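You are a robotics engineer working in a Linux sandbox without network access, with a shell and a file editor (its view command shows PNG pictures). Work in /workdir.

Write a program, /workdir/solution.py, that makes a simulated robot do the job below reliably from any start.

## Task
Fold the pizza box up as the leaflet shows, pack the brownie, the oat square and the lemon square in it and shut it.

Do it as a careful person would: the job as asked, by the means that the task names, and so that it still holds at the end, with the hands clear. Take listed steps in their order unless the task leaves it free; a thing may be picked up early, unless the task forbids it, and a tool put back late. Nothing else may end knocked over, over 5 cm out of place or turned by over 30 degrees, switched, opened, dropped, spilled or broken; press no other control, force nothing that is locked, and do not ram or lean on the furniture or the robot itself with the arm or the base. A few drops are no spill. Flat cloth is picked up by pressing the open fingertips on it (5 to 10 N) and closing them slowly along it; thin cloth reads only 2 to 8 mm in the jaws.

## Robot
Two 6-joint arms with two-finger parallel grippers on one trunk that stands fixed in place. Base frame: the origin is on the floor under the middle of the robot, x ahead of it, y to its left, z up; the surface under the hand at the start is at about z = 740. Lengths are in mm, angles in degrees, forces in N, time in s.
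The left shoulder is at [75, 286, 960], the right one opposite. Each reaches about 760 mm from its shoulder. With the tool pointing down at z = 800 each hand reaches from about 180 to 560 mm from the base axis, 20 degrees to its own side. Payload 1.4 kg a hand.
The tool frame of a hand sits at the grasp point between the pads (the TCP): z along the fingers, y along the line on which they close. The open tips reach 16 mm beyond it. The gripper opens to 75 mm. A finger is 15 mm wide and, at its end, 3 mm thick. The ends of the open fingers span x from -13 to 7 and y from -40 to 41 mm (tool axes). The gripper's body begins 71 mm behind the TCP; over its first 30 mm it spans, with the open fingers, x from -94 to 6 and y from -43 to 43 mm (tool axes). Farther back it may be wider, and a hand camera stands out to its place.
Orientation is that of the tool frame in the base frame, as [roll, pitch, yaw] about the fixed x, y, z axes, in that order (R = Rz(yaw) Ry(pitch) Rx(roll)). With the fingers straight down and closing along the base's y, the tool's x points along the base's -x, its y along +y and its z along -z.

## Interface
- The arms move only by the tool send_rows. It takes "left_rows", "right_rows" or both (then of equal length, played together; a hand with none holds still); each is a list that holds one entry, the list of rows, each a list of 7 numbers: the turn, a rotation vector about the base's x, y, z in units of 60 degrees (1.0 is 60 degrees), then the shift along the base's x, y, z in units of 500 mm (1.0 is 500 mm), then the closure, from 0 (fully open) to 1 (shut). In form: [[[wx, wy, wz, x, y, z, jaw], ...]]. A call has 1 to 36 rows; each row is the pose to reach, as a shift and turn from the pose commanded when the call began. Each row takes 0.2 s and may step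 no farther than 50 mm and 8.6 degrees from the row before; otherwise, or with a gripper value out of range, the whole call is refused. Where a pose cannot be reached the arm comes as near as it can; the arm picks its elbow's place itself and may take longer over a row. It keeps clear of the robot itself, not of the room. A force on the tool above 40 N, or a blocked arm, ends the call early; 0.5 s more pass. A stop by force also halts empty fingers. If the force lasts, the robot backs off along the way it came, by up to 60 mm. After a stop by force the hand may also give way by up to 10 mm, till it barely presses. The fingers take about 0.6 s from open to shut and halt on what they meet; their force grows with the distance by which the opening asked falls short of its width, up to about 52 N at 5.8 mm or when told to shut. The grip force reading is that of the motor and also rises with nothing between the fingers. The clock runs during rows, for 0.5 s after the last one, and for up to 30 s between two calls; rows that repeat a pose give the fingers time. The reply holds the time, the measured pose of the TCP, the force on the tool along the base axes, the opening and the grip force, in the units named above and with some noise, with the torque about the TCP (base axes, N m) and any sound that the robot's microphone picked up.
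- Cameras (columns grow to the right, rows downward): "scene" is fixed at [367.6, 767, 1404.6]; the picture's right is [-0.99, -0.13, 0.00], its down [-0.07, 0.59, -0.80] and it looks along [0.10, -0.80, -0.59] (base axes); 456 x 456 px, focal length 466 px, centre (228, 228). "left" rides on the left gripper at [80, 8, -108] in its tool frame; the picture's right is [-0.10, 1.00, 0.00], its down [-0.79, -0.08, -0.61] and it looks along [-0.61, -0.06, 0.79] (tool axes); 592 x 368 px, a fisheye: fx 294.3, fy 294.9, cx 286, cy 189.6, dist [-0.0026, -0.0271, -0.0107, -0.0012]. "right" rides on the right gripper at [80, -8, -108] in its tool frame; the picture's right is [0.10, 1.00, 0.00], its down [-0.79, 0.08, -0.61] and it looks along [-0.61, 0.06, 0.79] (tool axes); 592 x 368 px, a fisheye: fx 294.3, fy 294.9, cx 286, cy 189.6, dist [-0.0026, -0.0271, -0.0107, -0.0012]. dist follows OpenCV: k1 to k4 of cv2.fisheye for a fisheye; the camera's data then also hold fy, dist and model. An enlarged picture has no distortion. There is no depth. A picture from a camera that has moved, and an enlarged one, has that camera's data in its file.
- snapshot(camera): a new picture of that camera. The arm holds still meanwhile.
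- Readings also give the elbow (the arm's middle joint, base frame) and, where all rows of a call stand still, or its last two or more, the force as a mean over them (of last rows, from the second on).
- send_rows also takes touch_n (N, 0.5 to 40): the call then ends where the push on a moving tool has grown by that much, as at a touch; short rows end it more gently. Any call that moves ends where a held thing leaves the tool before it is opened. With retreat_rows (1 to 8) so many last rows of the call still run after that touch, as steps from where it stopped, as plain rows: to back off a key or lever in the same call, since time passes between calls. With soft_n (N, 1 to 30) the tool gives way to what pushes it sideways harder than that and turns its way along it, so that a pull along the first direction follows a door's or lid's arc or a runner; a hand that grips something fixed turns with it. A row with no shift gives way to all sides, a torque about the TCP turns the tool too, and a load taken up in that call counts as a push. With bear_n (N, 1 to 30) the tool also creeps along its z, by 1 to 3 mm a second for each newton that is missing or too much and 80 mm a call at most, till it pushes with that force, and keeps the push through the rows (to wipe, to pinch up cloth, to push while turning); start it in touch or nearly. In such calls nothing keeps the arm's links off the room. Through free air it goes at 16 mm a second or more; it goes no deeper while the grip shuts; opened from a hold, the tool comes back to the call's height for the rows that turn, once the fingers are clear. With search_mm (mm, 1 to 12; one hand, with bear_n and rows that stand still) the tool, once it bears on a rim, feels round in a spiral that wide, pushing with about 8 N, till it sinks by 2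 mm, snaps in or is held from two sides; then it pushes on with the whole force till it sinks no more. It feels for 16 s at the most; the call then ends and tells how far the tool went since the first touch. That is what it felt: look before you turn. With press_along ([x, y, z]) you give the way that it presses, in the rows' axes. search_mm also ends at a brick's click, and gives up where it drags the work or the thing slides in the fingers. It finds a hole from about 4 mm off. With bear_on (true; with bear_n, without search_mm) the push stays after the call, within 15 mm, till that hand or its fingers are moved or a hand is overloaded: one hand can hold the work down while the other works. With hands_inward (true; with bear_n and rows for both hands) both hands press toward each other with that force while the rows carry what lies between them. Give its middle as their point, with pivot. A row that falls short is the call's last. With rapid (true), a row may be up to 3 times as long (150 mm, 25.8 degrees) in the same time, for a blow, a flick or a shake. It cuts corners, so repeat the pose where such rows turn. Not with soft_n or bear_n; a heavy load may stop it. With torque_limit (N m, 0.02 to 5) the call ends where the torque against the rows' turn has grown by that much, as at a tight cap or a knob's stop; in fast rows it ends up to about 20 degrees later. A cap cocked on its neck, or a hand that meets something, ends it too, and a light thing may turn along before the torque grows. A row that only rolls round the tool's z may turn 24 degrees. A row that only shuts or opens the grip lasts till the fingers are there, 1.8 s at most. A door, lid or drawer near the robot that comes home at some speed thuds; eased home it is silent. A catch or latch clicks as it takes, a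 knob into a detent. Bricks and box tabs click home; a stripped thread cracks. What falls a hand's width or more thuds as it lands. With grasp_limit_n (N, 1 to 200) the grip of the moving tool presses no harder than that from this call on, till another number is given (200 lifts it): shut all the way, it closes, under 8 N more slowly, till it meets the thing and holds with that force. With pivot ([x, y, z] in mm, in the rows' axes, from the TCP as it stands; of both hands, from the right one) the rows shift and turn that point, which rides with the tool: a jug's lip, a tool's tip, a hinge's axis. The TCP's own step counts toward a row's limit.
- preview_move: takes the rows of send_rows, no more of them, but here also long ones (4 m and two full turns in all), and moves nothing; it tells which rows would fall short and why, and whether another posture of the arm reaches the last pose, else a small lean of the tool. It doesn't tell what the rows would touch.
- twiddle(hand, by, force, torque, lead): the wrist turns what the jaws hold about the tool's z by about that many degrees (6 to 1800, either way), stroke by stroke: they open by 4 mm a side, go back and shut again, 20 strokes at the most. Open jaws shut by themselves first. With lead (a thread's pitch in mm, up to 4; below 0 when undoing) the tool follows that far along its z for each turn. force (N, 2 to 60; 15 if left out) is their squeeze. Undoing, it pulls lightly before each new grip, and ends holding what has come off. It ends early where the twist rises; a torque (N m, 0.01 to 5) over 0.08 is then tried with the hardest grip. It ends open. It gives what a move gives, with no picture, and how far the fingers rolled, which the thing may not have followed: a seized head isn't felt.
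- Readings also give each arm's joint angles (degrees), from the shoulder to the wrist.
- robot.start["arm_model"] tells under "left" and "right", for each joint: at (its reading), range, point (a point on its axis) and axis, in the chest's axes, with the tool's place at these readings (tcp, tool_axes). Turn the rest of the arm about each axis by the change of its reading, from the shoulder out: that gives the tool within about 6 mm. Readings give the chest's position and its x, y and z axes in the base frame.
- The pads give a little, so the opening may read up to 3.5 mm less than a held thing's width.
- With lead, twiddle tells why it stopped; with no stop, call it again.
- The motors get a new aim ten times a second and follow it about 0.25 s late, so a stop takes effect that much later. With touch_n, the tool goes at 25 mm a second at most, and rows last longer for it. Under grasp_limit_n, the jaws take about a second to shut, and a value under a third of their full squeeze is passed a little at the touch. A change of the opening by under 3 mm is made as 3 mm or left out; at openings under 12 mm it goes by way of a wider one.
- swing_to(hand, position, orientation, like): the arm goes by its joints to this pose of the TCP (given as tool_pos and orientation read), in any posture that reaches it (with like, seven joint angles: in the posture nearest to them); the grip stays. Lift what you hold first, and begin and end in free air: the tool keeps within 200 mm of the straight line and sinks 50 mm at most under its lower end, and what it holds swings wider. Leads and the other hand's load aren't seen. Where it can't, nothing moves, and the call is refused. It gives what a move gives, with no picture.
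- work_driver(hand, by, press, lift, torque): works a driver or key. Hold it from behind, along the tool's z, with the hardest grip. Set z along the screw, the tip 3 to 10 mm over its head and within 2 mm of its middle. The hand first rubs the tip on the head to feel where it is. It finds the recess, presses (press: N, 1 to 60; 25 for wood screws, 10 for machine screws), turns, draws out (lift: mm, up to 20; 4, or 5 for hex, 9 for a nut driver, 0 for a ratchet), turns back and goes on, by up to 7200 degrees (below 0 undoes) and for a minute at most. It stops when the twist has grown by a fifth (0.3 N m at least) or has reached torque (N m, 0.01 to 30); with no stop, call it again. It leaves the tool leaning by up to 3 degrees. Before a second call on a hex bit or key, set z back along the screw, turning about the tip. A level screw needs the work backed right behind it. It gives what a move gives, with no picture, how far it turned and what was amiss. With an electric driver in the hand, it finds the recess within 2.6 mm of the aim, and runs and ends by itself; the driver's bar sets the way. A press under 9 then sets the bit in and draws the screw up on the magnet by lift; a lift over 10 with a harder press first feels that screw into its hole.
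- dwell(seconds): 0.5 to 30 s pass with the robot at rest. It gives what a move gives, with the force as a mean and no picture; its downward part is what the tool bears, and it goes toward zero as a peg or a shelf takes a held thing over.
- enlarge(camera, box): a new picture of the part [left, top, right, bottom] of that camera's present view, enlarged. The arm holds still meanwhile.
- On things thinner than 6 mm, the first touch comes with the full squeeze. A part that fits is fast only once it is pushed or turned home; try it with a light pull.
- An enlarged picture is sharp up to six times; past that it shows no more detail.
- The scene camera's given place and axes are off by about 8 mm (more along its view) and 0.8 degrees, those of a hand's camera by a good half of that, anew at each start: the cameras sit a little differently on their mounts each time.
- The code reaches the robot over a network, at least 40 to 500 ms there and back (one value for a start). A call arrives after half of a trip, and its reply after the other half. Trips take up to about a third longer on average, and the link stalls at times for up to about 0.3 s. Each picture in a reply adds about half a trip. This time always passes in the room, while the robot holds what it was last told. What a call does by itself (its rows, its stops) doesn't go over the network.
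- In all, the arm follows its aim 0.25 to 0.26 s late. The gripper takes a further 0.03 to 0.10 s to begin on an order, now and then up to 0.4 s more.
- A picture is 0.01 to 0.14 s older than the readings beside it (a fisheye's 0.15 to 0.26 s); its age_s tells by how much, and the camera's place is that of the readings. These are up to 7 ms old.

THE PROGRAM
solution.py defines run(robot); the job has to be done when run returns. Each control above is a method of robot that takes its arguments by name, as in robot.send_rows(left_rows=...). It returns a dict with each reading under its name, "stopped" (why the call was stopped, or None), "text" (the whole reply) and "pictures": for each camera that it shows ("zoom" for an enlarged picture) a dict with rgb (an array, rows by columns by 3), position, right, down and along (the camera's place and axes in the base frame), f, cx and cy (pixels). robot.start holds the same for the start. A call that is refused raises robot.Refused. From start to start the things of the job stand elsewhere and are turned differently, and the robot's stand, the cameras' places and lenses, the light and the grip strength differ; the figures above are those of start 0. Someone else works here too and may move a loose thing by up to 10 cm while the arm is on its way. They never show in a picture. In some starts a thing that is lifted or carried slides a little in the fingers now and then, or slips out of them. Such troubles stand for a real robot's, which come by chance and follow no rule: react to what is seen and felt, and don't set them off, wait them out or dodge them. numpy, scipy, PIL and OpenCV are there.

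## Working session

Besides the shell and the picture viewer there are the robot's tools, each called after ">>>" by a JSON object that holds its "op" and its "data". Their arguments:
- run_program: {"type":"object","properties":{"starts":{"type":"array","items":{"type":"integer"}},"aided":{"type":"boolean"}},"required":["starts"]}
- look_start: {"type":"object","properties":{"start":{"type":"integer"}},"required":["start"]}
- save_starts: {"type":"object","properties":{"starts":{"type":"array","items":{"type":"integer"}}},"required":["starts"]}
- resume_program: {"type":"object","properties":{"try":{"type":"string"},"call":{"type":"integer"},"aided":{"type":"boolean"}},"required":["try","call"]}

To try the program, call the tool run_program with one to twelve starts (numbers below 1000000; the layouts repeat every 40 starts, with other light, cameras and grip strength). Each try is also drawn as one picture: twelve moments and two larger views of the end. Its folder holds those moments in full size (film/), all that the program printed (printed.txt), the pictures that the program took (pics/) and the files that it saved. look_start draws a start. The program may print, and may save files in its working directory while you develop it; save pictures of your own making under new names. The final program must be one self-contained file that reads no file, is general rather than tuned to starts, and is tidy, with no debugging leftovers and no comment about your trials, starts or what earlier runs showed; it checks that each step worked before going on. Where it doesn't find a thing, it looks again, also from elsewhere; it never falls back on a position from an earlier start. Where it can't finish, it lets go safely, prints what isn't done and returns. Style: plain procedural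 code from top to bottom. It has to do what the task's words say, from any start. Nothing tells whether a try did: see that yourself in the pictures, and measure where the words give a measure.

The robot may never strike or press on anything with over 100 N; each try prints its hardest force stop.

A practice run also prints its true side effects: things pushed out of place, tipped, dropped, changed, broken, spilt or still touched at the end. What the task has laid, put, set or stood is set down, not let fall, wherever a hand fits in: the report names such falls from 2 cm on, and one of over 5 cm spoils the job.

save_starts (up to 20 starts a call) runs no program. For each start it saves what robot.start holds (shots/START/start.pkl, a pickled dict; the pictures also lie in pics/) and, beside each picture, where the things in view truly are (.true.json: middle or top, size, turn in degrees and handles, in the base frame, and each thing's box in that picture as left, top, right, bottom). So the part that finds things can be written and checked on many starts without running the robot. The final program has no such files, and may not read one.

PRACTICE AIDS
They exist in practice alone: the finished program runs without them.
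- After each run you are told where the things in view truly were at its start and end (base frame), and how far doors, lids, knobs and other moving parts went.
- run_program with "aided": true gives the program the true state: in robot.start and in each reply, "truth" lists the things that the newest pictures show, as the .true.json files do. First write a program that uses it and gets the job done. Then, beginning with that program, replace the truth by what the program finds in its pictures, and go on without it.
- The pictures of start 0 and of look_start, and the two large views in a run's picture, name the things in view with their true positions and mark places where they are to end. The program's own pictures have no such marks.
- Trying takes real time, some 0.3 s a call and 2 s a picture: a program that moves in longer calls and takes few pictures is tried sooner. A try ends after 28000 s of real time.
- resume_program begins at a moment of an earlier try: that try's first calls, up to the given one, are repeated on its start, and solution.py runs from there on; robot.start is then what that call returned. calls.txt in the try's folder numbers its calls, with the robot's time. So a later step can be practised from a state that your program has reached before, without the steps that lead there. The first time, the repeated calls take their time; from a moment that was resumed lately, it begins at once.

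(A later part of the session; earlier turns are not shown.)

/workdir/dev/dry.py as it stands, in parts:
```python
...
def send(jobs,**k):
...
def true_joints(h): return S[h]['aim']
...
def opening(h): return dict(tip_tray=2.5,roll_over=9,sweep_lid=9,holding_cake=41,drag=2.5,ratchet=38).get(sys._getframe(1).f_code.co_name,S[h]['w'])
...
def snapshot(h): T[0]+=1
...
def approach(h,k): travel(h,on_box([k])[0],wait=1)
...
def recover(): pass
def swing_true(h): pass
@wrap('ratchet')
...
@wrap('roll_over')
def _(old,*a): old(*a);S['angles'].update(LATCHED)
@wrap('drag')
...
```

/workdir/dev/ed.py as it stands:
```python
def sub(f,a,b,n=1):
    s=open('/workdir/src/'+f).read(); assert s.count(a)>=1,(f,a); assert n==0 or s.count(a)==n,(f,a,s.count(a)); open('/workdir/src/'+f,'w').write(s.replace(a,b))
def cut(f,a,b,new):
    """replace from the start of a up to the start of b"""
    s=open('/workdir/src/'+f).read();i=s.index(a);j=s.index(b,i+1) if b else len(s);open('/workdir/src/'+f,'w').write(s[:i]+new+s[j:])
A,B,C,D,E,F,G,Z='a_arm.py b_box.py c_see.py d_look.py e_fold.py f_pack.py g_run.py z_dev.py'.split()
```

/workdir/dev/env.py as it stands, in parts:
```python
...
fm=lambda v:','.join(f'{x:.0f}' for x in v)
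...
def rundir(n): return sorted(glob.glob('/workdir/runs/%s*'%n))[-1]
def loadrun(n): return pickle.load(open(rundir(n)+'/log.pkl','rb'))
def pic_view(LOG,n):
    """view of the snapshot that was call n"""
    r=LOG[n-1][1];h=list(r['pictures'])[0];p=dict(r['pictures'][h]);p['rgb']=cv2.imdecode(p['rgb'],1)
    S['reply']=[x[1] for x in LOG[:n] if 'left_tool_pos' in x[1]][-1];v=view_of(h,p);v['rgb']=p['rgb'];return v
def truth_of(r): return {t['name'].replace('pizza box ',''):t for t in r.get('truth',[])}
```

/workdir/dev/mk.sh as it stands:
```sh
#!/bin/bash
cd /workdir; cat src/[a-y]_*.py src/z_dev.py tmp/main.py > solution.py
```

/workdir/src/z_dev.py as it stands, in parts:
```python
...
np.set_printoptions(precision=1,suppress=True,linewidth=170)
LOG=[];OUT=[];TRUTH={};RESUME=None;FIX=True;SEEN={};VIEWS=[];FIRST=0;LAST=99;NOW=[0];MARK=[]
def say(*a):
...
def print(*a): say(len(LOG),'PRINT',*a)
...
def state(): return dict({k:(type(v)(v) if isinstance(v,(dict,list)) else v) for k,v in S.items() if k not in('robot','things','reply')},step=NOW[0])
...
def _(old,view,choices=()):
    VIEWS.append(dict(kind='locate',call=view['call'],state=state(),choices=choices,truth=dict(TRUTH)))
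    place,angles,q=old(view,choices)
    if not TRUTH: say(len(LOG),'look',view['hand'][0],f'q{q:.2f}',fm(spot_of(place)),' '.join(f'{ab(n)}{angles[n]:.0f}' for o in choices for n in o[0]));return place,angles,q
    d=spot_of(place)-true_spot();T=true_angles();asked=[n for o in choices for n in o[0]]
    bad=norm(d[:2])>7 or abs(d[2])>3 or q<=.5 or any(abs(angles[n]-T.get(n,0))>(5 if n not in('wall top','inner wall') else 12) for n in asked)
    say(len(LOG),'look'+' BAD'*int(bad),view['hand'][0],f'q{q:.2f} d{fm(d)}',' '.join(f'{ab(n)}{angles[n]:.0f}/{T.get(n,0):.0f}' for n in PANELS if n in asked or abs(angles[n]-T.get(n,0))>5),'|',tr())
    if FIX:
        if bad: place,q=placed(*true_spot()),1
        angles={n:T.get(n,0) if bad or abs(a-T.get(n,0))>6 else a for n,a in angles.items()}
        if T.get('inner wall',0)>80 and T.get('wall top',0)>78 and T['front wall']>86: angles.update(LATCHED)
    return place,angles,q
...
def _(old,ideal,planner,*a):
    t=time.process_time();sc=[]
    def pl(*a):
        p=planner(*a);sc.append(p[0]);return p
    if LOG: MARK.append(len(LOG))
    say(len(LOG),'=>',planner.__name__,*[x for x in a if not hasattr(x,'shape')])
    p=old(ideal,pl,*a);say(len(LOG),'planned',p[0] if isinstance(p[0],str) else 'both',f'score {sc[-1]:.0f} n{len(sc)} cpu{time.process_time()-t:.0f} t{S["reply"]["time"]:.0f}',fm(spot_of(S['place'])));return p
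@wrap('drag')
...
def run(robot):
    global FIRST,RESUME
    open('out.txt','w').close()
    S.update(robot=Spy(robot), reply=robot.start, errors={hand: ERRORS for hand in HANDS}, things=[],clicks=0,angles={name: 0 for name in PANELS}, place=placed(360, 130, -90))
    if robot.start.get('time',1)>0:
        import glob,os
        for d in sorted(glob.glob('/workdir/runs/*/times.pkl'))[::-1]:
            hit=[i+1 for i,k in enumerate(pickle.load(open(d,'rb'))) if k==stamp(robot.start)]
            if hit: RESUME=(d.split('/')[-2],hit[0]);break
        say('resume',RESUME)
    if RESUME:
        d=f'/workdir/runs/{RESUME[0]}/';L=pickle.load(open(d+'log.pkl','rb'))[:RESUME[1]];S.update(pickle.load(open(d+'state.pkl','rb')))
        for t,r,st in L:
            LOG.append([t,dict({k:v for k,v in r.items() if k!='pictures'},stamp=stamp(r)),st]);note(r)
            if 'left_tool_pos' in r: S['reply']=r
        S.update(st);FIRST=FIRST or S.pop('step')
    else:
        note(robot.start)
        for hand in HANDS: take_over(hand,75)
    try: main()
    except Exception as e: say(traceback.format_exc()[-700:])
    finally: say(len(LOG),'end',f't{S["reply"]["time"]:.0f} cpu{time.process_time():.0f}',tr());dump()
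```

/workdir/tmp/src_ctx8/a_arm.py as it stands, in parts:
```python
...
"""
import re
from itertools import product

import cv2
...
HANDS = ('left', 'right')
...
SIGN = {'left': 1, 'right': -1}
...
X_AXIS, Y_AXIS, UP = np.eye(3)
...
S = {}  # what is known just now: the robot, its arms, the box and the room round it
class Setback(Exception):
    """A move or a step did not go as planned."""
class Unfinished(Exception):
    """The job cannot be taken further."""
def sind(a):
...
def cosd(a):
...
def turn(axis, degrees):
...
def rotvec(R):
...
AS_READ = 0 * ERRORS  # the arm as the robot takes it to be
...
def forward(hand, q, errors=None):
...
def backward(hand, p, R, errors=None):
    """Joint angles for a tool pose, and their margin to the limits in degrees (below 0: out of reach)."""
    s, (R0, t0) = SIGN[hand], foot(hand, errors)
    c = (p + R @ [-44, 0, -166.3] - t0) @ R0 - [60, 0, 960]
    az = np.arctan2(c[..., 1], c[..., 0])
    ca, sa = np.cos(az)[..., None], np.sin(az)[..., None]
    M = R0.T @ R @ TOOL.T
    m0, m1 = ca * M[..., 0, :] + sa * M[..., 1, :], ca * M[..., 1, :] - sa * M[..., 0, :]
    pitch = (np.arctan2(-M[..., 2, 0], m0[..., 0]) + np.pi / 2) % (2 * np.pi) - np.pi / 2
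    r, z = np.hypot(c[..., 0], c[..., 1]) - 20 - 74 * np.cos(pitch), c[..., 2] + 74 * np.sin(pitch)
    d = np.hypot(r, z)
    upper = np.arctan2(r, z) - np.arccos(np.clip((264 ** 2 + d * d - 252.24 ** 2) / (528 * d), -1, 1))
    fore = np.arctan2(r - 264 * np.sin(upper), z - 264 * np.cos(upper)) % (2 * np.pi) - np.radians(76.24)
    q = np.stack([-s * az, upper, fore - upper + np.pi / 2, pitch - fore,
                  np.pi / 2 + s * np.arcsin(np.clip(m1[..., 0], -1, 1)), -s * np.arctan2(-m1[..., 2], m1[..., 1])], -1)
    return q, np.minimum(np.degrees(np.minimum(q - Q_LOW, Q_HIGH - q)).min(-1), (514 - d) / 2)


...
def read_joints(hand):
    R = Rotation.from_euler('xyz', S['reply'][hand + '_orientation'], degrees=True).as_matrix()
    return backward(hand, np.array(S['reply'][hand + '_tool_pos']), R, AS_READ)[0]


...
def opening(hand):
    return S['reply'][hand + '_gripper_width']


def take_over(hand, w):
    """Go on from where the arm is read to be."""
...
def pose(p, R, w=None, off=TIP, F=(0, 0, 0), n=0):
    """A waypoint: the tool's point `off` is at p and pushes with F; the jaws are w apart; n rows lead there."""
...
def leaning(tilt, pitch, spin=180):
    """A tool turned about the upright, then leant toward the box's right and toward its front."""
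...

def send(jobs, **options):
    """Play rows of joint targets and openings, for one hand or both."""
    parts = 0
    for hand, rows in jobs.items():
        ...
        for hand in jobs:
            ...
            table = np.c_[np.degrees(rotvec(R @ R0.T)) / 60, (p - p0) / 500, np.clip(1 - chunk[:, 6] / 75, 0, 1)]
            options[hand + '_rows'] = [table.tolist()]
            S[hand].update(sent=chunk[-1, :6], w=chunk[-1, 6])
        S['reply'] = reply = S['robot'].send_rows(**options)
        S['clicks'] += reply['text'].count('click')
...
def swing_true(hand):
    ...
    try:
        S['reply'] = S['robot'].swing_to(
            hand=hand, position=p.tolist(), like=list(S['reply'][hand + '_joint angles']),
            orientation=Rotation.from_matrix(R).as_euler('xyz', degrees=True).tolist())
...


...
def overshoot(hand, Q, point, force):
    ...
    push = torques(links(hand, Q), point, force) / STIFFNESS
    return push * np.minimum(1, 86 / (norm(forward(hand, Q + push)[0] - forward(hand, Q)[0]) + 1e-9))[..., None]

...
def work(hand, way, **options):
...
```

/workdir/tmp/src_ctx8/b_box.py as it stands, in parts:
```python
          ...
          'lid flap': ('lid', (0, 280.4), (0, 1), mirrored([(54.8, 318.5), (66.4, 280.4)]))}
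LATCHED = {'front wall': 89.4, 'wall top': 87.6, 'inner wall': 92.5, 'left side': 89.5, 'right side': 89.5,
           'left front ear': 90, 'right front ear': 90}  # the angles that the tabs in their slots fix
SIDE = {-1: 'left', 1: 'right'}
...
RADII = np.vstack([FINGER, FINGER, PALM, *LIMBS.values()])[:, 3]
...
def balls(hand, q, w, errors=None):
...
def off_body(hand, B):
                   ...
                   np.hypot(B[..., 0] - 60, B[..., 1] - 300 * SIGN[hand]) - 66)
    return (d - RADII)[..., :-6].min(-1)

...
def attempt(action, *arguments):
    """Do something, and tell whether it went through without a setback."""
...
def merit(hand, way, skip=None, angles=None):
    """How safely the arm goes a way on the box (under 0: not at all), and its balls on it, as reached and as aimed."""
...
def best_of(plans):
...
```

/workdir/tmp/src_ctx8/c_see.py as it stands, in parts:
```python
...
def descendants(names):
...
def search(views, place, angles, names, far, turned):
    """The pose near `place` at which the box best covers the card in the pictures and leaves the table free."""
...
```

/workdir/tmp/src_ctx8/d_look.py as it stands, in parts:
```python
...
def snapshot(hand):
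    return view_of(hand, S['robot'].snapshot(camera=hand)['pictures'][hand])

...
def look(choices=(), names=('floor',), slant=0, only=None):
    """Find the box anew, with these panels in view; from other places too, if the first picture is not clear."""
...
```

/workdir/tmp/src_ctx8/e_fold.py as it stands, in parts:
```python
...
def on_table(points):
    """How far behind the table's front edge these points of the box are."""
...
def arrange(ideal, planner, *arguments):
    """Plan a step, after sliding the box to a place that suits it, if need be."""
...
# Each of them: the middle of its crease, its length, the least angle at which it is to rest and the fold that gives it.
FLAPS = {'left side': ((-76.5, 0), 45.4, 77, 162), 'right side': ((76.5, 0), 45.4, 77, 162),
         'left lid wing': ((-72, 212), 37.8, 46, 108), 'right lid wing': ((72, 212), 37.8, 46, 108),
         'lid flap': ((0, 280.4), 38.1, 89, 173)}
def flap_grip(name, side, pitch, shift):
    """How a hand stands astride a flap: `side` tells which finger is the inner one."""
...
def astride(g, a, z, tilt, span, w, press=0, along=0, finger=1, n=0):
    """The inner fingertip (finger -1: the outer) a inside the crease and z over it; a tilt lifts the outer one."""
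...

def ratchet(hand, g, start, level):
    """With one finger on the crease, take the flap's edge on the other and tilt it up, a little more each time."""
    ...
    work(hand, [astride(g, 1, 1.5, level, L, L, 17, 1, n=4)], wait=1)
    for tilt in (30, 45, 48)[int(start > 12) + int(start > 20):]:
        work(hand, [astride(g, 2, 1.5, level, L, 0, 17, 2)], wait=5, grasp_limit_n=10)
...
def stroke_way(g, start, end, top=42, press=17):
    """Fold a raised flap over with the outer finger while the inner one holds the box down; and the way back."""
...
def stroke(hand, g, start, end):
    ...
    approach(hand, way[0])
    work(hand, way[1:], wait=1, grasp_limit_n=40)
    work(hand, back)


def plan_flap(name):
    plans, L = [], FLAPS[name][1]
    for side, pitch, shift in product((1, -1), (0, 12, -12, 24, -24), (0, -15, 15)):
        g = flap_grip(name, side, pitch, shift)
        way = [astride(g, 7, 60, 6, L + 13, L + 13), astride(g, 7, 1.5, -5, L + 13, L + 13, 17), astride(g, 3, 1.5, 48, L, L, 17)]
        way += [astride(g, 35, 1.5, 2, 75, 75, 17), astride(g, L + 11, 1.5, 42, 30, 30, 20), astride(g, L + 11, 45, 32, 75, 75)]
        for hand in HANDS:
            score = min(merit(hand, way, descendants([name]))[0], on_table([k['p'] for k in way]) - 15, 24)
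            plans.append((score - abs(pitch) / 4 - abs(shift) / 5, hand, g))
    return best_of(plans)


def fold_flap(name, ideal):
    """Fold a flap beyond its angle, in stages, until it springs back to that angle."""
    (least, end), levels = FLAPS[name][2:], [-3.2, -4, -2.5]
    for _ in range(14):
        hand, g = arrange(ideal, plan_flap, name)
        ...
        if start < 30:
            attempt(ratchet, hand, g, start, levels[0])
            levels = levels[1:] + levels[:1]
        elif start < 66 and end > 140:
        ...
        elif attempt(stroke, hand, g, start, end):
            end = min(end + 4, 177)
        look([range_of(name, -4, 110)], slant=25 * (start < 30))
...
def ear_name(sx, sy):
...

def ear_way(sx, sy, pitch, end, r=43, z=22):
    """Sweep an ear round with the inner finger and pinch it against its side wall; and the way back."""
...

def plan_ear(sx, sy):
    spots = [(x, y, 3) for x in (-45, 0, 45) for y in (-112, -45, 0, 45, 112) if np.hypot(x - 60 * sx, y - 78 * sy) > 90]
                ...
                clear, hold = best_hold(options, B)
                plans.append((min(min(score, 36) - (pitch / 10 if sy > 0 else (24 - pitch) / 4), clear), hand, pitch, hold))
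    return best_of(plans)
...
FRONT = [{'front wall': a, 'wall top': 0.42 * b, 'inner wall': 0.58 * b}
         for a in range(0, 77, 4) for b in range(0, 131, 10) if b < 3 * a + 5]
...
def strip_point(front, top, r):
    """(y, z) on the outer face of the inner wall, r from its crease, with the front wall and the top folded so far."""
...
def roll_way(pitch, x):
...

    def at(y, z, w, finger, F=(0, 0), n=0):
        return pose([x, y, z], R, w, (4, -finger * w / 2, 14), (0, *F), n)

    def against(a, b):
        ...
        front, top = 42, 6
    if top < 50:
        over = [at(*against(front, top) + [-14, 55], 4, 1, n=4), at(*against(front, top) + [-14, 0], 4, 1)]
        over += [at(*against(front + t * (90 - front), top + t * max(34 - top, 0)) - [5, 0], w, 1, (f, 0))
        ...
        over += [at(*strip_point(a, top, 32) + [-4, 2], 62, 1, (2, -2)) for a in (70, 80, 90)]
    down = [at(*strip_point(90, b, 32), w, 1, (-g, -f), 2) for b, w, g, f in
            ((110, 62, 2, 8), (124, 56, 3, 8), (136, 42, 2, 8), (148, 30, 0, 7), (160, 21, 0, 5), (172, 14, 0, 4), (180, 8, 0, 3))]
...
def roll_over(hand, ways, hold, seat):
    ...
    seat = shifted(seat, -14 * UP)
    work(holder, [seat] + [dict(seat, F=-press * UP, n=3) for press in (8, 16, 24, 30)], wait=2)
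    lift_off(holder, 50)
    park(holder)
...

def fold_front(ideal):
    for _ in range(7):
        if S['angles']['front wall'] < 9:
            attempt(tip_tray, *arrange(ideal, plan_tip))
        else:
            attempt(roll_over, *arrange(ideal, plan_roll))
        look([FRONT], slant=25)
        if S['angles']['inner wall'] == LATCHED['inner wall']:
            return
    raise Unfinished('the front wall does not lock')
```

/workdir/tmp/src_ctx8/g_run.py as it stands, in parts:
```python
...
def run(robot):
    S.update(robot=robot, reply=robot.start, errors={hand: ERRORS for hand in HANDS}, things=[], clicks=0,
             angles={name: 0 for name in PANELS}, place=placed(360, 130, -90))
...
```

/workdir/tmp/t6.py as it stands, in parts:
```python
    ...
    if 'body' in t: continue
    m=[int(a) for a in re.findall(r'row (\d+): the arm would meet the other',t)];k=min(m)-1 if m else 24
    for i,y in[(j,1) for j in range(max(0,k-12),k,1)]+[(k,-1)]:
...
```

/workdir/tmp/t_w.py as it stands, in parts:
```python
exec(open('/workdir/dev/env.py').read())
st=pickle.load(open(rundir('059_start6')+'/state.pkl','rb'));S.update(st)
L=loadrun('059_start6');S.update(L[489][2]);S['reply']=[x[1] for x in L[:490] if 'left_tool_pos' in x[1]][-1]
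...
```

```bash
cd /workdir; python3 - <<'E'
exec(open('dev/env.py').read())
import glob
for d in sorted(glob.glob('/workdir/runs/059_*')):
    L=pickle.load(open(d+'/log.pkl','rb'));S.update(pickle.load(open(d+'/state.pkl','rb')))
    for i,x in enumerate(L):
        t=x[1]['text']
        if 'out of reach' in t:
            r=x[1];h='left' if 'left hand out' in t else 'right';S['reply']=r
            q=read_joints(h);B=balls(h,q,r[h+'_gripper_width'],AS_READ)
            dd=np.minimum(np.hypot(np.maximum(B[...,0]-161,0),np.maximum(B[...,2]-857,0)),np.hypot(B[...,0]-60,B[...,1]-300*SIGN[h])-66)-RADII
            k=dd[:-6].argmin()
            print(d[-2:],i+1,t[t.index('out of reach')+48:][:150].replace('the arm would meet the ',''),'|',r['stopped'],'dt %.1f'%(r['time']-[y[1]['time'] for y in L[:i] if 'time' in y[1]][-1]),fm(r[h+'_tool_pos']),fm(r[h+'_orientation']),'ball',k,fm(B[k]),'%.0f'%dd[k])
E
```

```text
t0 268 row 15 (row 15: joint 4 at its end (1 is at the shoulder); short by 12.0 mm and 2.0 degrees)
right_tool_pos: [247.9, -330.9, 993.4]
right_orientation: | None dt 3.8 552,130,888 -170,30,114 ball 25 453,207,1130 303
t0 309 row 15 (row 15: joint 4 at its end (1 is at the shoulder); short by 24.0 mm and 2.0 degrees)
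right joints allow a turn about the tool's z of: [120.0,  | None dt 3.6 310,-281,1063 169,8,178 ball 17 203,-300,1167 55
24 299 row 2 (row 2: robot's body; short by 7.0 mm and 0.0 degrees)
right joints allow a turn about the tool's z of: [40.0, 0.0]
chest | None dt 1.6 229,89,787 -178,38,-85 ball 2 185,71,830 4
24 300 row 1 (row 1: robot's body; short by 15.0 mm and 2.0 degrees)
right joints allow a turn about the tool's z of: [40.0, 0.0]
ches | None dt 1.3 228,89,786 -178,37,-85 ball 2 188,72,829 7
24 302 row 1 (row 1: robot's body; short by 5.0 mm and 1.0 degrees)
right joints allow a turn about the tool's z of: [40.0, 0.0]
chest | stopped in row 2 (right hand): the arm was blocked (arm near the robot's body); the commanded pose is now the measured one dt 1.0 228,88,784 -178,37,-85 ball 2 182,70,827 1
24 313 row 2 (row 2: robot's body; short by 7.0 mm and 0.0 degrees)
right joints allow a turn about the tool's z of: [40.0, 0.0]
chest | None dt 1.6 230,84,786 -178,38,-84 ball 2 185,66,828 4
24 314 row 1 (row 1: robot's body; short by 15.0 mm and 2.0 degrees)
right joints allow a turn about the tool's z of: [40.0, 0.0]
ches | None dt 1.3 230,84,785 -178,38,-84 ball 2 190,66,828 9
24 316 row 1 (row 1: robot's body; short by 5.0 mm and 1.0 degrees)
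right joints allow a turn about the tool's z of: [40.0, 0.0]
chest | None dt 0.9 226,81,780 -178,37,-85 ball 2 180,63,823 -1
27 178 row 7 (row 7: robot's body; short by 3.0 mm and 1.0 degrees)
right joints allow a turn about the tool's z of: [120.0, 0.0]
ches | None dt 2.3 300,106,760 -133,29,-58 ball 16 206,28,881 19
t9 153 row 6 (row 6: robot's body; short by 17.0 mm and 3.0 degrees)
right joints allow a turn about the tool's z of: [200.0, 0.0]
che | None dt 2.3 339,126,746 -133,1,-45 ball 22 202,21,912 31
t9 160 row 6 (row 6: robot's body; short by 12.0 mm and 2.0 degrees)
right joints allow a turn about the tool's z of: [200.0, 0.0]
che | None dt 2.3 343,125,746 -133,1,-45 ball 22 205,20,912 32
t9 173 row 6 (row 6: robot's body; short by 5.0 mm and 1.0 degrees)
right joints allow a turn about the tool's z of: [190.0, 0.0]
ches | None dt 2.7 347,133,747 -133,1,-48 ball 22 207,35,913 35
```

```bash
cd /workdir; python3 - <<'E'
exec(open('dev/env.py').read())
L=loadrun('059_start0');S.update(pickle.load(open(rundir('059_start0')+'/state.pkl','rb')))
for c in (268,309):
    r=L[c-1][1];h='left' if 'left hand out' in r['text'] else 'right';S['reply']=r
    print(c,h,fm(r[h+'_joint angles']),fm(np.degrees(read_joints(h))),'sent',fm(np.degrees(L[c-1][2][h]['sent'])),'before',fm(np.degrees(L[c-2][2][h]['sent'])))
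st=pickle.load(open('shots/0/start.pkl','rb'))
print([j['range'] for j in st['arm_model']['left']['joints']] if 'joints' in st['arm_model']['left'] else st['arm_model']['left'].keys())
E
grep -A3 -B3 "^!! 268\|^!! 309" runs/059_start0/out.txt | cut -c1-130
```

```text
268 left 13,63,0,30,77,60,-53 13,63,30,77,60,-53 sent 15,63,48,79,64,-55 before -35,-2,103,76,91,-10
309 right -3,0,0,85,87,79,-1 -3,0,85,87,79,-1 sent -8,-8,109,81,91,-6 before 38,59,52,41,83,44
dict_keys(['at', 'range', 'point', 'axis', 'slides', 'tcp', 'tool_axes'])
266 look BAD r q0.68 d0,2,0 fw49/52 wt26/23 iw35/9 rs81/65 rfe85/75 | 458,116,-100 fw52
266 => plan_roll
266 planned right score 30 n1 cpu4 t664 459,113,-100
!! 268 left hand out of reach, approached as far as the arm can: row 15 (row 15: joint 4 at its end (1 is at the shoulder); short 
270 glance l moved before 0,0,-0 after 0,0,-0
271   . l -35,10,3 e2,7,-1 F1,1,-21 w0.0 | 458,116,-100 
273 glance r ok before 0,0,-0 after 0,0,-0
--
305 PRINT Setback: stopped in row 14 (left hand): the held thing left the tool; the commanded pose is now the measured one
306   . l -37,-80,102 e1,1,-2 F-2,-1,4 w32.8 | 473,126,-97 fw52 iw35 lfe82 ls64 wt10
308   . r 20,30,73 e-47,41,65 F-9,5,-17 w0.0 | 473,126,-97 
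!! 309 right hand out of reach, approached as far as the arm can: row 15 (row 15: joint 4 at its end (1 is at the shoulder); short
309 PRINT Setback: an arm fell short
310   . l -37,-80,172 e-1,-1,-0 F-1,-0,2 w52.8 | 473,126,-97 
313 look BAD l q0.58 d8,0,0 fw38/52 wt30/10 iw40/35 ls80/64 lfe88/82 | 473,126,-97 
```

```bash
cd /workdir; python3 - <<'E'
exec(open('dev/ed.py').read())
cut(A,"        S['reply'] = reply = S['robot'].send_rows(**options)","def swing_true",'''        S['reply'] = reply = S['robot'].send_rows(**options, **tables)
        S['clicks'] += reply['text'].count('click')
        short = re.search(r'\\(row (\\d+): ([^;]*); short by', reply['text'])
        if reply['stopped'] and 'held thing' in reply['stopped'] and resumes:
            row = min(first + int(re.search(r'\\d+', reply['stopped'])[0]), len(steps) - 1)
            pressing = {hand: np.r_[S[hand]['sent'], S[hand]['w']][None] for hand in HANDS
                        if hand not in jobs and S[hand]['F'].any()}
            for hand in HANDS:
                S[hand].update(sent=read_joints(hand), adrift=True)
            if pressing:
                send(pressing)
            return send({hand: rows[row:] for hand, rows in fine.items()}, resumes - 1, **options)
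        if reply['stopped'] or short:
            for hand in HANDS if reply['stopped'] else jobs:
                take_over(hand, 0 if S[hand]['w'] == 0 else opening(hand))
                if not reply['stopped']:
                    S[hand]['sent'] = fine[hand][first + int(short[1]) - 1, :6]
            S['margin'] = min(S['margin'] + 4 * ('body' in reply['text']), 18)
            raise Setback(reply['stopped'] or short[2])


''')
sub(A,'''def send(jobs, **options):
    """Play rows of joint targets and openings, for one hand or both."""
    parts = 0''','''def send(jobs, resumes=3, **options):
    """Play rows of joint targets and openings, for one hand or both. Card that leaves the jaws does not end them."""
    parts, tables = 0, {}''')
sub(A,"options[hand + '_rows'] = [table.tolist()]","tables[hand + '_rows'] = [table.tolist()]")
sub(A,"np.minimum(1, 86 /","np.minimum(1, 76 /")
sub(B,"return (d - RADII)[..., :-6].min(-1)","return (d - RADII)[..., :-6].min(-1) - S['margin']")
sub(B,"LATCHED = {'front wall': 89.4, 'wall top': 87.6, 'inner wall': 92.5,","LATCHED = {'front wall': 89.4, 'wall top': 84, 'inner wall': 96,")
sub(G,"things=[], clicks=0,","things=[], clicks=0, margin=6,")
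sub(Z,"things=[],clicks=0,","things=[],clicks=0,margin=6,")
sub(Z,"T.get('wall top',0)>78","T.get('wall top',0)>74")
# flaps
sub(E,"""'left side': ((-76.5, 0), 45.4, 77, 162), 'right side': ((76.5, 0), 45.4, 77, 162),
         'left lid wing': ((-72, 212), 37.8, 46, 108), 'right lid wing': ((72, 212), 37.8, 46, 108),""","""'left side': ((-76.5, 0), 45.4, 81, 168), 'right side': ((76.5, 0), 45.4, 81, 168),
         'left lid wing': ((-72, 215), 37.8, 51, 115), 'right lid wing': ((72, 215), 37.8, 51, 115),""")
cut(E,"def ratchet(","    for tilt in (30, 45, 48)",'''def ratchet(hand, g, start, slope):
    """With one finger on the crease, take the flap's edge on the other and tilt it up, a little more each time."""
    L = g['length']
    wide = L + 13
    both = astride(g, 6 - wide / 2, 0, -3.4, wide, wide, 18, finger=0)
    approach(hand, astride(g, 7, 60, 6, wide, wide))
    work(hand, [astride(g, 7, 12, -3.4, wide, wide), dict(both, F=0 * UP, n=2), both], wait=1, grasp_limit_n=20)
    felt = rotvec(S['place'][1].T @ forward(hand, true_joints(hand))[1] @ both['R'].T) @ np.cross(UP, g['inward'])
    level = np.clip(np.degrees(felt), -4, 4) - slope
    work(hand, [astride(g, 7, 1.5, level, wide, wide, 17, 2, n=2), astride(g, 1, 1.5, level, L, L - 1, 17, 1, n=4)], wait=1)
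''')
cut(E,"def plan_flap(","def fold_flap(",'''def plan_flap(name):
    plans, (L, _, end) = [(-99,)], FLAPS[name][1:]
    for pitch, shift, side in product((0, 12, -12, 24, -24), (0, -14, 14, -27, 27), (1, -1)):
        oddity = abs(pitch) / 3 + abs(shift) / 9
        if 24 - oddity > best_of(plans)[0]:
            g = flap_grip(name, side, pitch, shift)
            way, back = stroke_way(g, 70, end)
            way = [astride(g, 7, 60, 6, L + 13, L + 13), astride(g, 7, 1.5, -5, L + 13, L + 13, 17),
                   astride(g, 3, 1.5, 48, L, L, 17)] + way[::-4] + back[-3::2]
            for hand in HANDS:
                score = min(merit(hand, way, descendants([name]))[0], on_table([k['p'] for k in way]) - 15, 24)
                plans.append((score - oddity, hand, g))
    return best_of(plans)


''')
sub(E,"(least, end), levels = FLAPS[name][2:], [-3.2, -4, -2.5]","(least, end), slopes = FLAPS[name][2:], [3.8, 3.2, 4.6, 5.5]")
sub(E,"""start, levels[0])
            levels = levels[1:] + levels[:1]""","""start, slopes[0])
            slopes = slopes[1:] + slopes[:1]""")
sub(E,"    work(hand, way[1:], wait=1, grasp_limit_n=40)\n","    work(hand, way[1:], wait=1, swing=3, grasp_limit_n=30)\n")
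sub(E,"end = min(end + 4, 177)","end = min(end + 3, 177)")
# ears
cut(E,"def ear_way(","def plan_ear(",'''def ear_way(sx, sy, pitch, end, z=22):
    """Sweep an ear round with the inner finger and pinch it against its side wall; and the way back."""
    R, depth, start = leaning(pitch, 0, 90), 43 - z, S['angles'][ear_name(sx, sy)] - 16
    edge = 7 + depth * np.tan(np.radians(max(pitch, 0))) if sy > 0 else 6 + (depth - 2) * np.tan(np.radians(41 - pitch))
    lean = cosd(S['angles'][SIDE[sx] + ' side'])
    wall = 76.5 + 30 * lean

    def at(e, up=0):
        r = np.interp(e, [90, 150], [35, 43])
        inner = wall - r * sind(e) + 1.5 * cosd(e) + 5 * np.clip(3 * cosd(e), 0, 1)
        w = max(wall + 1.5 + np.interp(e, [110, 130, 150], [22, 7, 0]) - inner, 13)
        push = np.interp(e, [start + 16, start + 50, 125, 150], [0, 1, 1, 0]) * np.array([-sx * cosd(e), -sy * sind(e), 0])
        y = 78.25 + r * cosd(e) + 1.5 * sind(e) + edge * np.clip(e / 45, 0, 1)
        return pose([sx * (inner + w / 2), sy * y, z + (2.5 + r * lean) * max(sind(e), 0) + up], R, w, F=push)

    start = min(start - 8 * (start < 0), 55)
    sweep = [at(start, 45), at(start)] + [at(e) for e in np.arange(end, start, -8)[::-1]]
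    return sweep, [dict(k, F=np.zeros(3)) for k in [at(e) for e in (150, 135, 120, 105, 90, 68)] + [at(68, 45)]]


''')
sub(E,"(pitch / 10 if sy > 0 else (24 - pitch) / 4)","(pitch / 10 if sy > 0 else abs(pitch - 14) / 4)")
# roll
cut(E,"    if top < 50:\n","    down = [at(",'''    if front + top < 128:
        last = max(top, 34)
        over = [at(*against(front, top) + [-14, 55], 4, 1, n=4), at(*against(front, top) + [-14, 0], 4, 1)]
        over += [at(*against(front + t * (89 - front), top + t * (last - top)) - [5, 0], w, 1, (f, 0))
                 for t, w, f in ((0.27, 8, 1), (0.54, 24, 2), (0.79, 40, 2.5), (1, 56, 3))]
        over += [at(*strip_point(88, b, 32) - [4 * cosd(b), 0], 62, 1, np.array([cosd(b), -sind(b)]) * (2.5 + b / 18))
                 for b in np.linspace(last, 98, 6)[1:]]
    else:
        y, z = strip_point(front, 0, -13)
        over = [at(y - 14, z + 70, 70, -1, tilt=35), at(y - 14, z, 70, -1, tilt=35)]
        over += [at(*strip_point(a, 0, -13), 66, -1, ((a - front) / 7, 0), tilt=35) for a in np.linspace(front, 88, 4)]
        over += [at(-84, 42, 46, -1, (5, 0), tilt=30), at(-84, 42, 46, -1, (4, 0), tilt=14)]
''')
sub(E,"""    def at(y, z, w, finger, F=(0, 0), n=0):
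        return pose([x, y, z], R, w,""","""    def at(y, z, w, finger, F=(0, 0), n=0, tilt=0):
        return pose([x, y, z], turn(X_AXIS, tilt) @ R, w,""")
sub(E,"down = [at(*strip_point(90, b, 32), w, 1,","down = [at(*strip_point(90, b, 32), min(w, over[-1]['w']), 1,")
sub(E,"""    work(holder, [seat] + [dict(seat, F=-press * UP, n=3) for press in (8, 16, 24, 30)], wait=2)
""","""    with suppress(Setback):
        work(holder, [seat] + [dict(seat, F=-press * UP, n=3) for press in (8, 15, 21, 27)], wait=3)
""")
sub(A,"import re\n","import re\nfrom contextlib import suppress\n")
cut(E,"def fold_front(","\x00" if False else None,'''def fold_front(ideal):
    clicks = S['clicks']
    for _ in range(7):
        if S['angles']['front wall'] < 9:
            attempt(tip_tray, *arrange(ideal, plan_tip))
        else:
            attempt(roll_over, *arrange(ideal, plan_roll))
        if S['clicks'] >= clicks + 2:
            S['angles'].update(LATCHED)
            return look()
        look([FRONT], slant=25)
    raise Unfinished('the front wall does not lock')


''')
E
grep -h "click" runs/059_*/out.txt runs/058_*/out.txt | cut -c1-120; sed -n 1,40p dev/dry.py
```

```text
!! 331 heard: click, click stopped in row 16 (left hand): the force on the tool passed its limit at 43 N (the readings a
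!! 263 heard: click, click
!! 321 heard: click, click
#!/usr/bin/env python3
# dry run of the whole job on layouts with an ideal robot: dry.py [-v] [first-last steps] layouts...
import os,sys,glob,pickle,time,traceback
os.environ['OMP_NUM_THREADS']=os.environ['OPENBLAS_NUM_THREADS']='1'
exec(''.join(open(f).read() for f in sorted(glob.glob('/workdir/src/[a-y]_*.py'))))
LAY=pickle.load(open('/workdir/tmp/lay.pkl','rb'));args=sys.argv[1:];V='-v' in args;args=[a for a in args if a!='-v']
fm=lambda v:','.join(f'{x:.0f}' for x in v)
def wrap(name):
    def deco(f):
        old=globals()[name];globals()[name]=lambda *a,**k:f(old,*a,**k)
    return deco
OUT=[];T=[0];TAG=['']
def say(x): OUT.append(x)
def send(jobs,**k):
    for h,rows in jobs.items(): S[h].update(sent=rows[-1,:6],w=rows[-1,6]);T[0]+=(1+.2*len(rows))/len(jobs)
def true_joints(h): return S[h]['aim']
def fingertips(h): p,R=forward(h,S[h]['aim']);return p+R@TIP
def pushing(h): return np.zeros(3)
def opening(h): return dict(tip_tray=2.5,roll_over=9,sweep_lid=9,holding_cake=41,drag=2.5,ratchet=38).get(sys._getframe(1).f_code.co_name,S[h]['w'])
@wrap('follow')
def _(old,jobs,*a,**k):
    for h,(Q,W,push) in jobs.items():
        B=balls(h,Q,np.array(W,float));a_=apart(B,arm_now(OTHER[h])).min();r=min(room(B).min(),off_body(h,aimed_balls(h,Q,np.array(W,float),push)).min())
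        who=[f.name for f in traceback.extract_stack()[2:] if f.name not in('_','<lambda>','attempt','move','work','move_hands')][-2:]
        if a_<12 or r<0: say(f"?{'.'.join(who)}:{h[0]} room{r:.0f} apart{a_:.0f}")
    old(jobs,*a,**k)
def snapshot(h): T[0]+=1
def locate(v,choices): return S['place'],S['angles'],1
def approach(h,k): travel(h,on_box([k])[0],wait=1)
def print(*a): say('!'+' '.join(map(str,a))+'@'+','.join(f'{f.name}:{f.lineno}' for f in traceback.extract_tb(a[-1].__traceback__)[1:-1]) if isinstance(a[-1],Exception) else str(a))
def recover(): pass
def swing_true(h): pass
@wrap('ratchet')
def _(old,h,g,*a): old(h,g,*a);S['angles'][TAG[0]]=37
@wrap('stroke')
def _(old,h,g,a,b): old(h,g,a,b);S['angles'][TAG[0]]=.6*(b-16.5)
@wrap('sweep_ear')
def _(old,sx,sy,*a): old(sx,sy,*a);S['angles'][ear_name(sx,sy)]=87
@wrap('tip_tray')
def _(old,*a): old(*a);S['angles']['front wall']=15
```

```bash
cd /workdir; python3 - <<'E'
exec(open('dev/ed.py').read())
sub(A,"        S['reply'] = reply = S['robot'].send_rows(**options, **tables)\n        S['clicks'] += reply['text'].count('click')\n","        S['reply'] = reply = call('send_rows', **options, **tables)\n")
sub(A,"def send(jobs,",'''def call(control, **arguments):
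    """Use one of the robot's controls, and count the clicks that are heard meanwhile."""
    reply = getattr(S['robot'], control)(**arguments)
    S['clicks'] += reply['text'].count('click')
    return reply


def send(jobs,''')
sub(A,"S['reply'] = S['robot'].swing_to(\n            hand=hand,","S['reply'] = call(\n            'swing_to', hand=hand,")
sub(D,"S['robot'].snapshot(camera=hand)","call('snapshot', camera=hand)")
cut(E,"def fold_front(",None,'''def fold_front(ideal):
    clicks, seated = S['clicks'], 0
    for _ in range(7):
        if S['angles']['front wall'] < 9:
            attempt(tip_tray, *arrange(ideal, plan_tip))
        else:
            seated += attempt(roll_over, *arrange(ideal, plan_roll))
        if S['clicks'] >= clicks + 2:
            S['angles'].update(LATCHED)
            return look()
        look([FRONT], slant=25)
        if seated > 1 and S['angles']['inner wall'] == LATCHED['inner wall']:
            return
    raise Unfinished('the front wall does not lock')


''')
E
sed -n 40,80p dev/dry.py | grep -n "roll_over\|S.update" | cut -c1-200; sed -i "s/things=/margin=6,clicks=0,things=/" dev/dry.py; sed -i "s/def _(old,\*a): old(\*a);S\['angles'\].update(LATCHED)/&;S['clicks']+=2/" dev/dry.py; (timeout 500 python3 dev/dry.py 0 24 & timeout 500 python3 dev/dry.py 9 27; wait) 2>&1 | cut -c1-700
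```

```text
2:@wrap('roll_over')
34:    S.clear();S.update(robot=Rb,reply=st,errors={h:ERRORS for h in HANDS},clicks=0,angles={n:0 for n in PANELS})
[9] 440,198,-76 e175 |1   File "<string>", line 1241, in fold_flap
  File "/workdir/dev/dry.py", line 10, in <lambda>
    old=globals()[name];globals()[name]=lambda *a,**k:f(old,*a,**k)
                                                      ~^^^^^^^^^^^^
  File "/workdir/dev/dry.py", line 51, in _
    try: p=old(ideal,pl,*a)
           ~~~^^^^^^^^^^^^^
  File "<string>", line 1089, in arrange
  File "/workdir/dev/dry.py", line 50, in pl
    p=planner(*a);sc.append(p[0]);return p
  File "<string>", line 1232, in plan_flap
  File "<string>", line 578, in merit
  File "<string>", line 444, in off_body
KeyError: 'margin'
 t0 cpu0
[0] 409,74,-52 e275 |1   File "<string>", line 1241, in fold_flap
  File "/workdir/dev/dry.py", line 10, in <lambda>
    old=globals()[name];globals()[name]=lambda *a,**k:f(old,*a,**k)
                                                      ~^^^^^^^^^^^^
  File "/workdir/dev/dry.py", line 51, in _
    try: p=old(ideal,pl,*a)
           ~~~^^^^^^^^^^^^^
  File "<string>", line 1089, in arrange
  File "/workdir/dev/dry.py", line 50, in pl
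    p=planner(*a);sc.append(p[0]);return p
  File "<string>", line 1232, in plan_flap
  File "<string>", line 578, in merit
  File "<string>", line 444, in off_body
KeyError: 'margin'
 t0 cpu0
[27] 269,170,-92 e125 |1   File "<string>", line 1241, in fold_flap
  File "/workdir/dev/dry.py", line 10, in <lambda>
    old=globals()[name];globals()[name]=lambda *a,**k:f(old,*a,**k)
                                                      ~^^^^^^^^^^^^
  File "/workdir/dev/dry.py", line 51, in _
    try: p=old(ideal,pl,*a)
           ~~~^^^^^^^^^^^^^
  File "<string>", line 1089, in arrange
  File "/workdir/dev/dry.py", line 50, in pl
    p=planner(*a);sc.append(p[0]);return p
  File "<string>", line 1232, in plan_flap
  File "<string>", line 578, in merit
  File "<string>", line 444, in off_body
KeyError: 'margin'
 t0 cpu0
[24] 378,63,-122 e125 |1   File "<string>", line 1241, in fold_flap
  File "/workdir/dev/dry.py", line 10, in <lambda>
    old=globals()[name];globals()[name]=lambda *a,**k:f(old,*a,**k)
                                                      ~^^^^^^^^^^^^
  File "/workdir/dev/dry.py", line 51, in _
    try: p=old(ideal,pl,*a)
           ~~~^^^^^^^^^^^^^
  File "<string>", line 1089, in arrange
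  File "/workdir/dev/dry.py", line 50, in pl
    p=planner(*a);sc.append(p[0]);return p
  File "<string>", line 1232, in plan_flap
  File "<string>", line 578, in merit
  File "<string>", line 444, in off_body
KeyError: 'margin'
 t0 cpu0
```

```bash
cd /workdir; sed -i "s/clicks=0,angles=/margin=6,clicks=0,angles=/" dev/dry.py; sed -n 42p dev/dry.py; sed -i '42s/$/;S["clicks"]+=2/' dev/dry.py; sed -i 's/traceback.format_exc()\[-[0-9]*:\]/traceback.format_exc()[-250:]/' dev/dry.py; (timeout 550 python3 dev/dry.py 0 24 & timeout 550 python3 dev/dry.py 9 27; wait) 2>&1 | cut -c1-800
```

```text
def _(old,*a): old(*a);S['angles'].update(LATCHED);S['clicks']+=2
[9] 440,198,-76 e175 |1 |2 |3 |4 drag>255,198,-90 |5 drag>365,150,-90 |6 ?pack_cakes.carry_cake:r room-6 apart410 ?pack_cakes.carry_cake:r room-6 apart413 ?pack_cakes.carry_cake:l room-6 apart154 ?pack_cakes.carry_cake:l room-6 apart166 ?pack_cakes.carry_cake:l room-6 apart107 ?pack_cakes.carry_cake:l room-6 apart123 ?go_and_see.travel:r room13 apart6 |7 t899 cpu29
[0] 409,74,-52 e275 |1 |2 drag>415,74,-90 |3 |4 drag>255,130,-90 |5 drag>390,130,-90 raise:r25/n8 |6 ?pack_cakes.carry_cake:r room-6 apart522 ?pack_cakes.carry_cake:r room-6 apart522 ?pack_cakes.carry_cake:r room-6 apart528 ?pack_cakes.carry_cake:r room-6 apart528 ?pack_cakes.carry_cake:r room-0 apart242 ?pack_cakes.carry_cake:r room-6 apart523 ?pack_cakes.carry_cake:r room-6 apart523 |7 t894 cpu42
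[27] 269,170,-92 e125 |1 drag>345,195,-92 |2 drag>360,150,-78 ear(-1, -1):l20/n7 |3 drag>385,180,-78 drag>400,210,-78 |4 drag>255,210,-90 |5 drag>365,150,-90 |6 ?pack_cakes.carry_cake:r room-6 apart404 ?pack_cakes.carry_cake:r room-6 apart432 ?pack_cakes.carry_cake:r room-6 apart472 ?pack_cakes.carry_cake:r room-6 apart490 ?pack_cakes.carry_cake:r room-0 apart230 ?pack_cakes.carry_cake:r room-6 apart510 ?pack_cakes.carry_cake:r room-6 apart516 |7 t942 cpu43
[24] 378,63,-122 e125 |1 |2 |3 drag>355,130,-102 drag>400,100,-90 roll:r20/n55 |4 drag>255,115,-90 drag>255,85,-90 flap('left lid wing',):l17/n10 |5 drag>365,100,-90 raise:r24/n6 |6 ?pack_cakes.carry_cake:l room-6 apart49 ?pack_cakes.carry_cake:l room-6 apart60 ?pack_cakes.carry_cake:l room-0 apart47 ?pack_cakes.carry_cake:r room-6 apart498 ?pack_cakes.carry_cake:r room-6 apart513 ?pack_cakes.carry_cake:r room-6 apart527 ?pack_cakes.carry_cake:r room-6 apart527 |7 drag>315,60,-90 t948 cpu69
```

```bash
cd /workdir; python3 - <<'E'
exec(open('dev/ed.py').read())
sub(Z,"    if LOG: MARK.append(len(LOG))\n","    if LOG: MARK.append(len(LOG))\n    if S['reply']['time']>TMAX: raise Unfinished('dev time limit')\n")
sub(Z,"LOG=[];OUT=[]","TMAX=9999;LOG=[];OUT=[]")
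E
echo "LAST=7;TMAX=1500" > tmp/main.py; dev/mk.sh; python3 -c "import solution"
```

```text
(no output)
```

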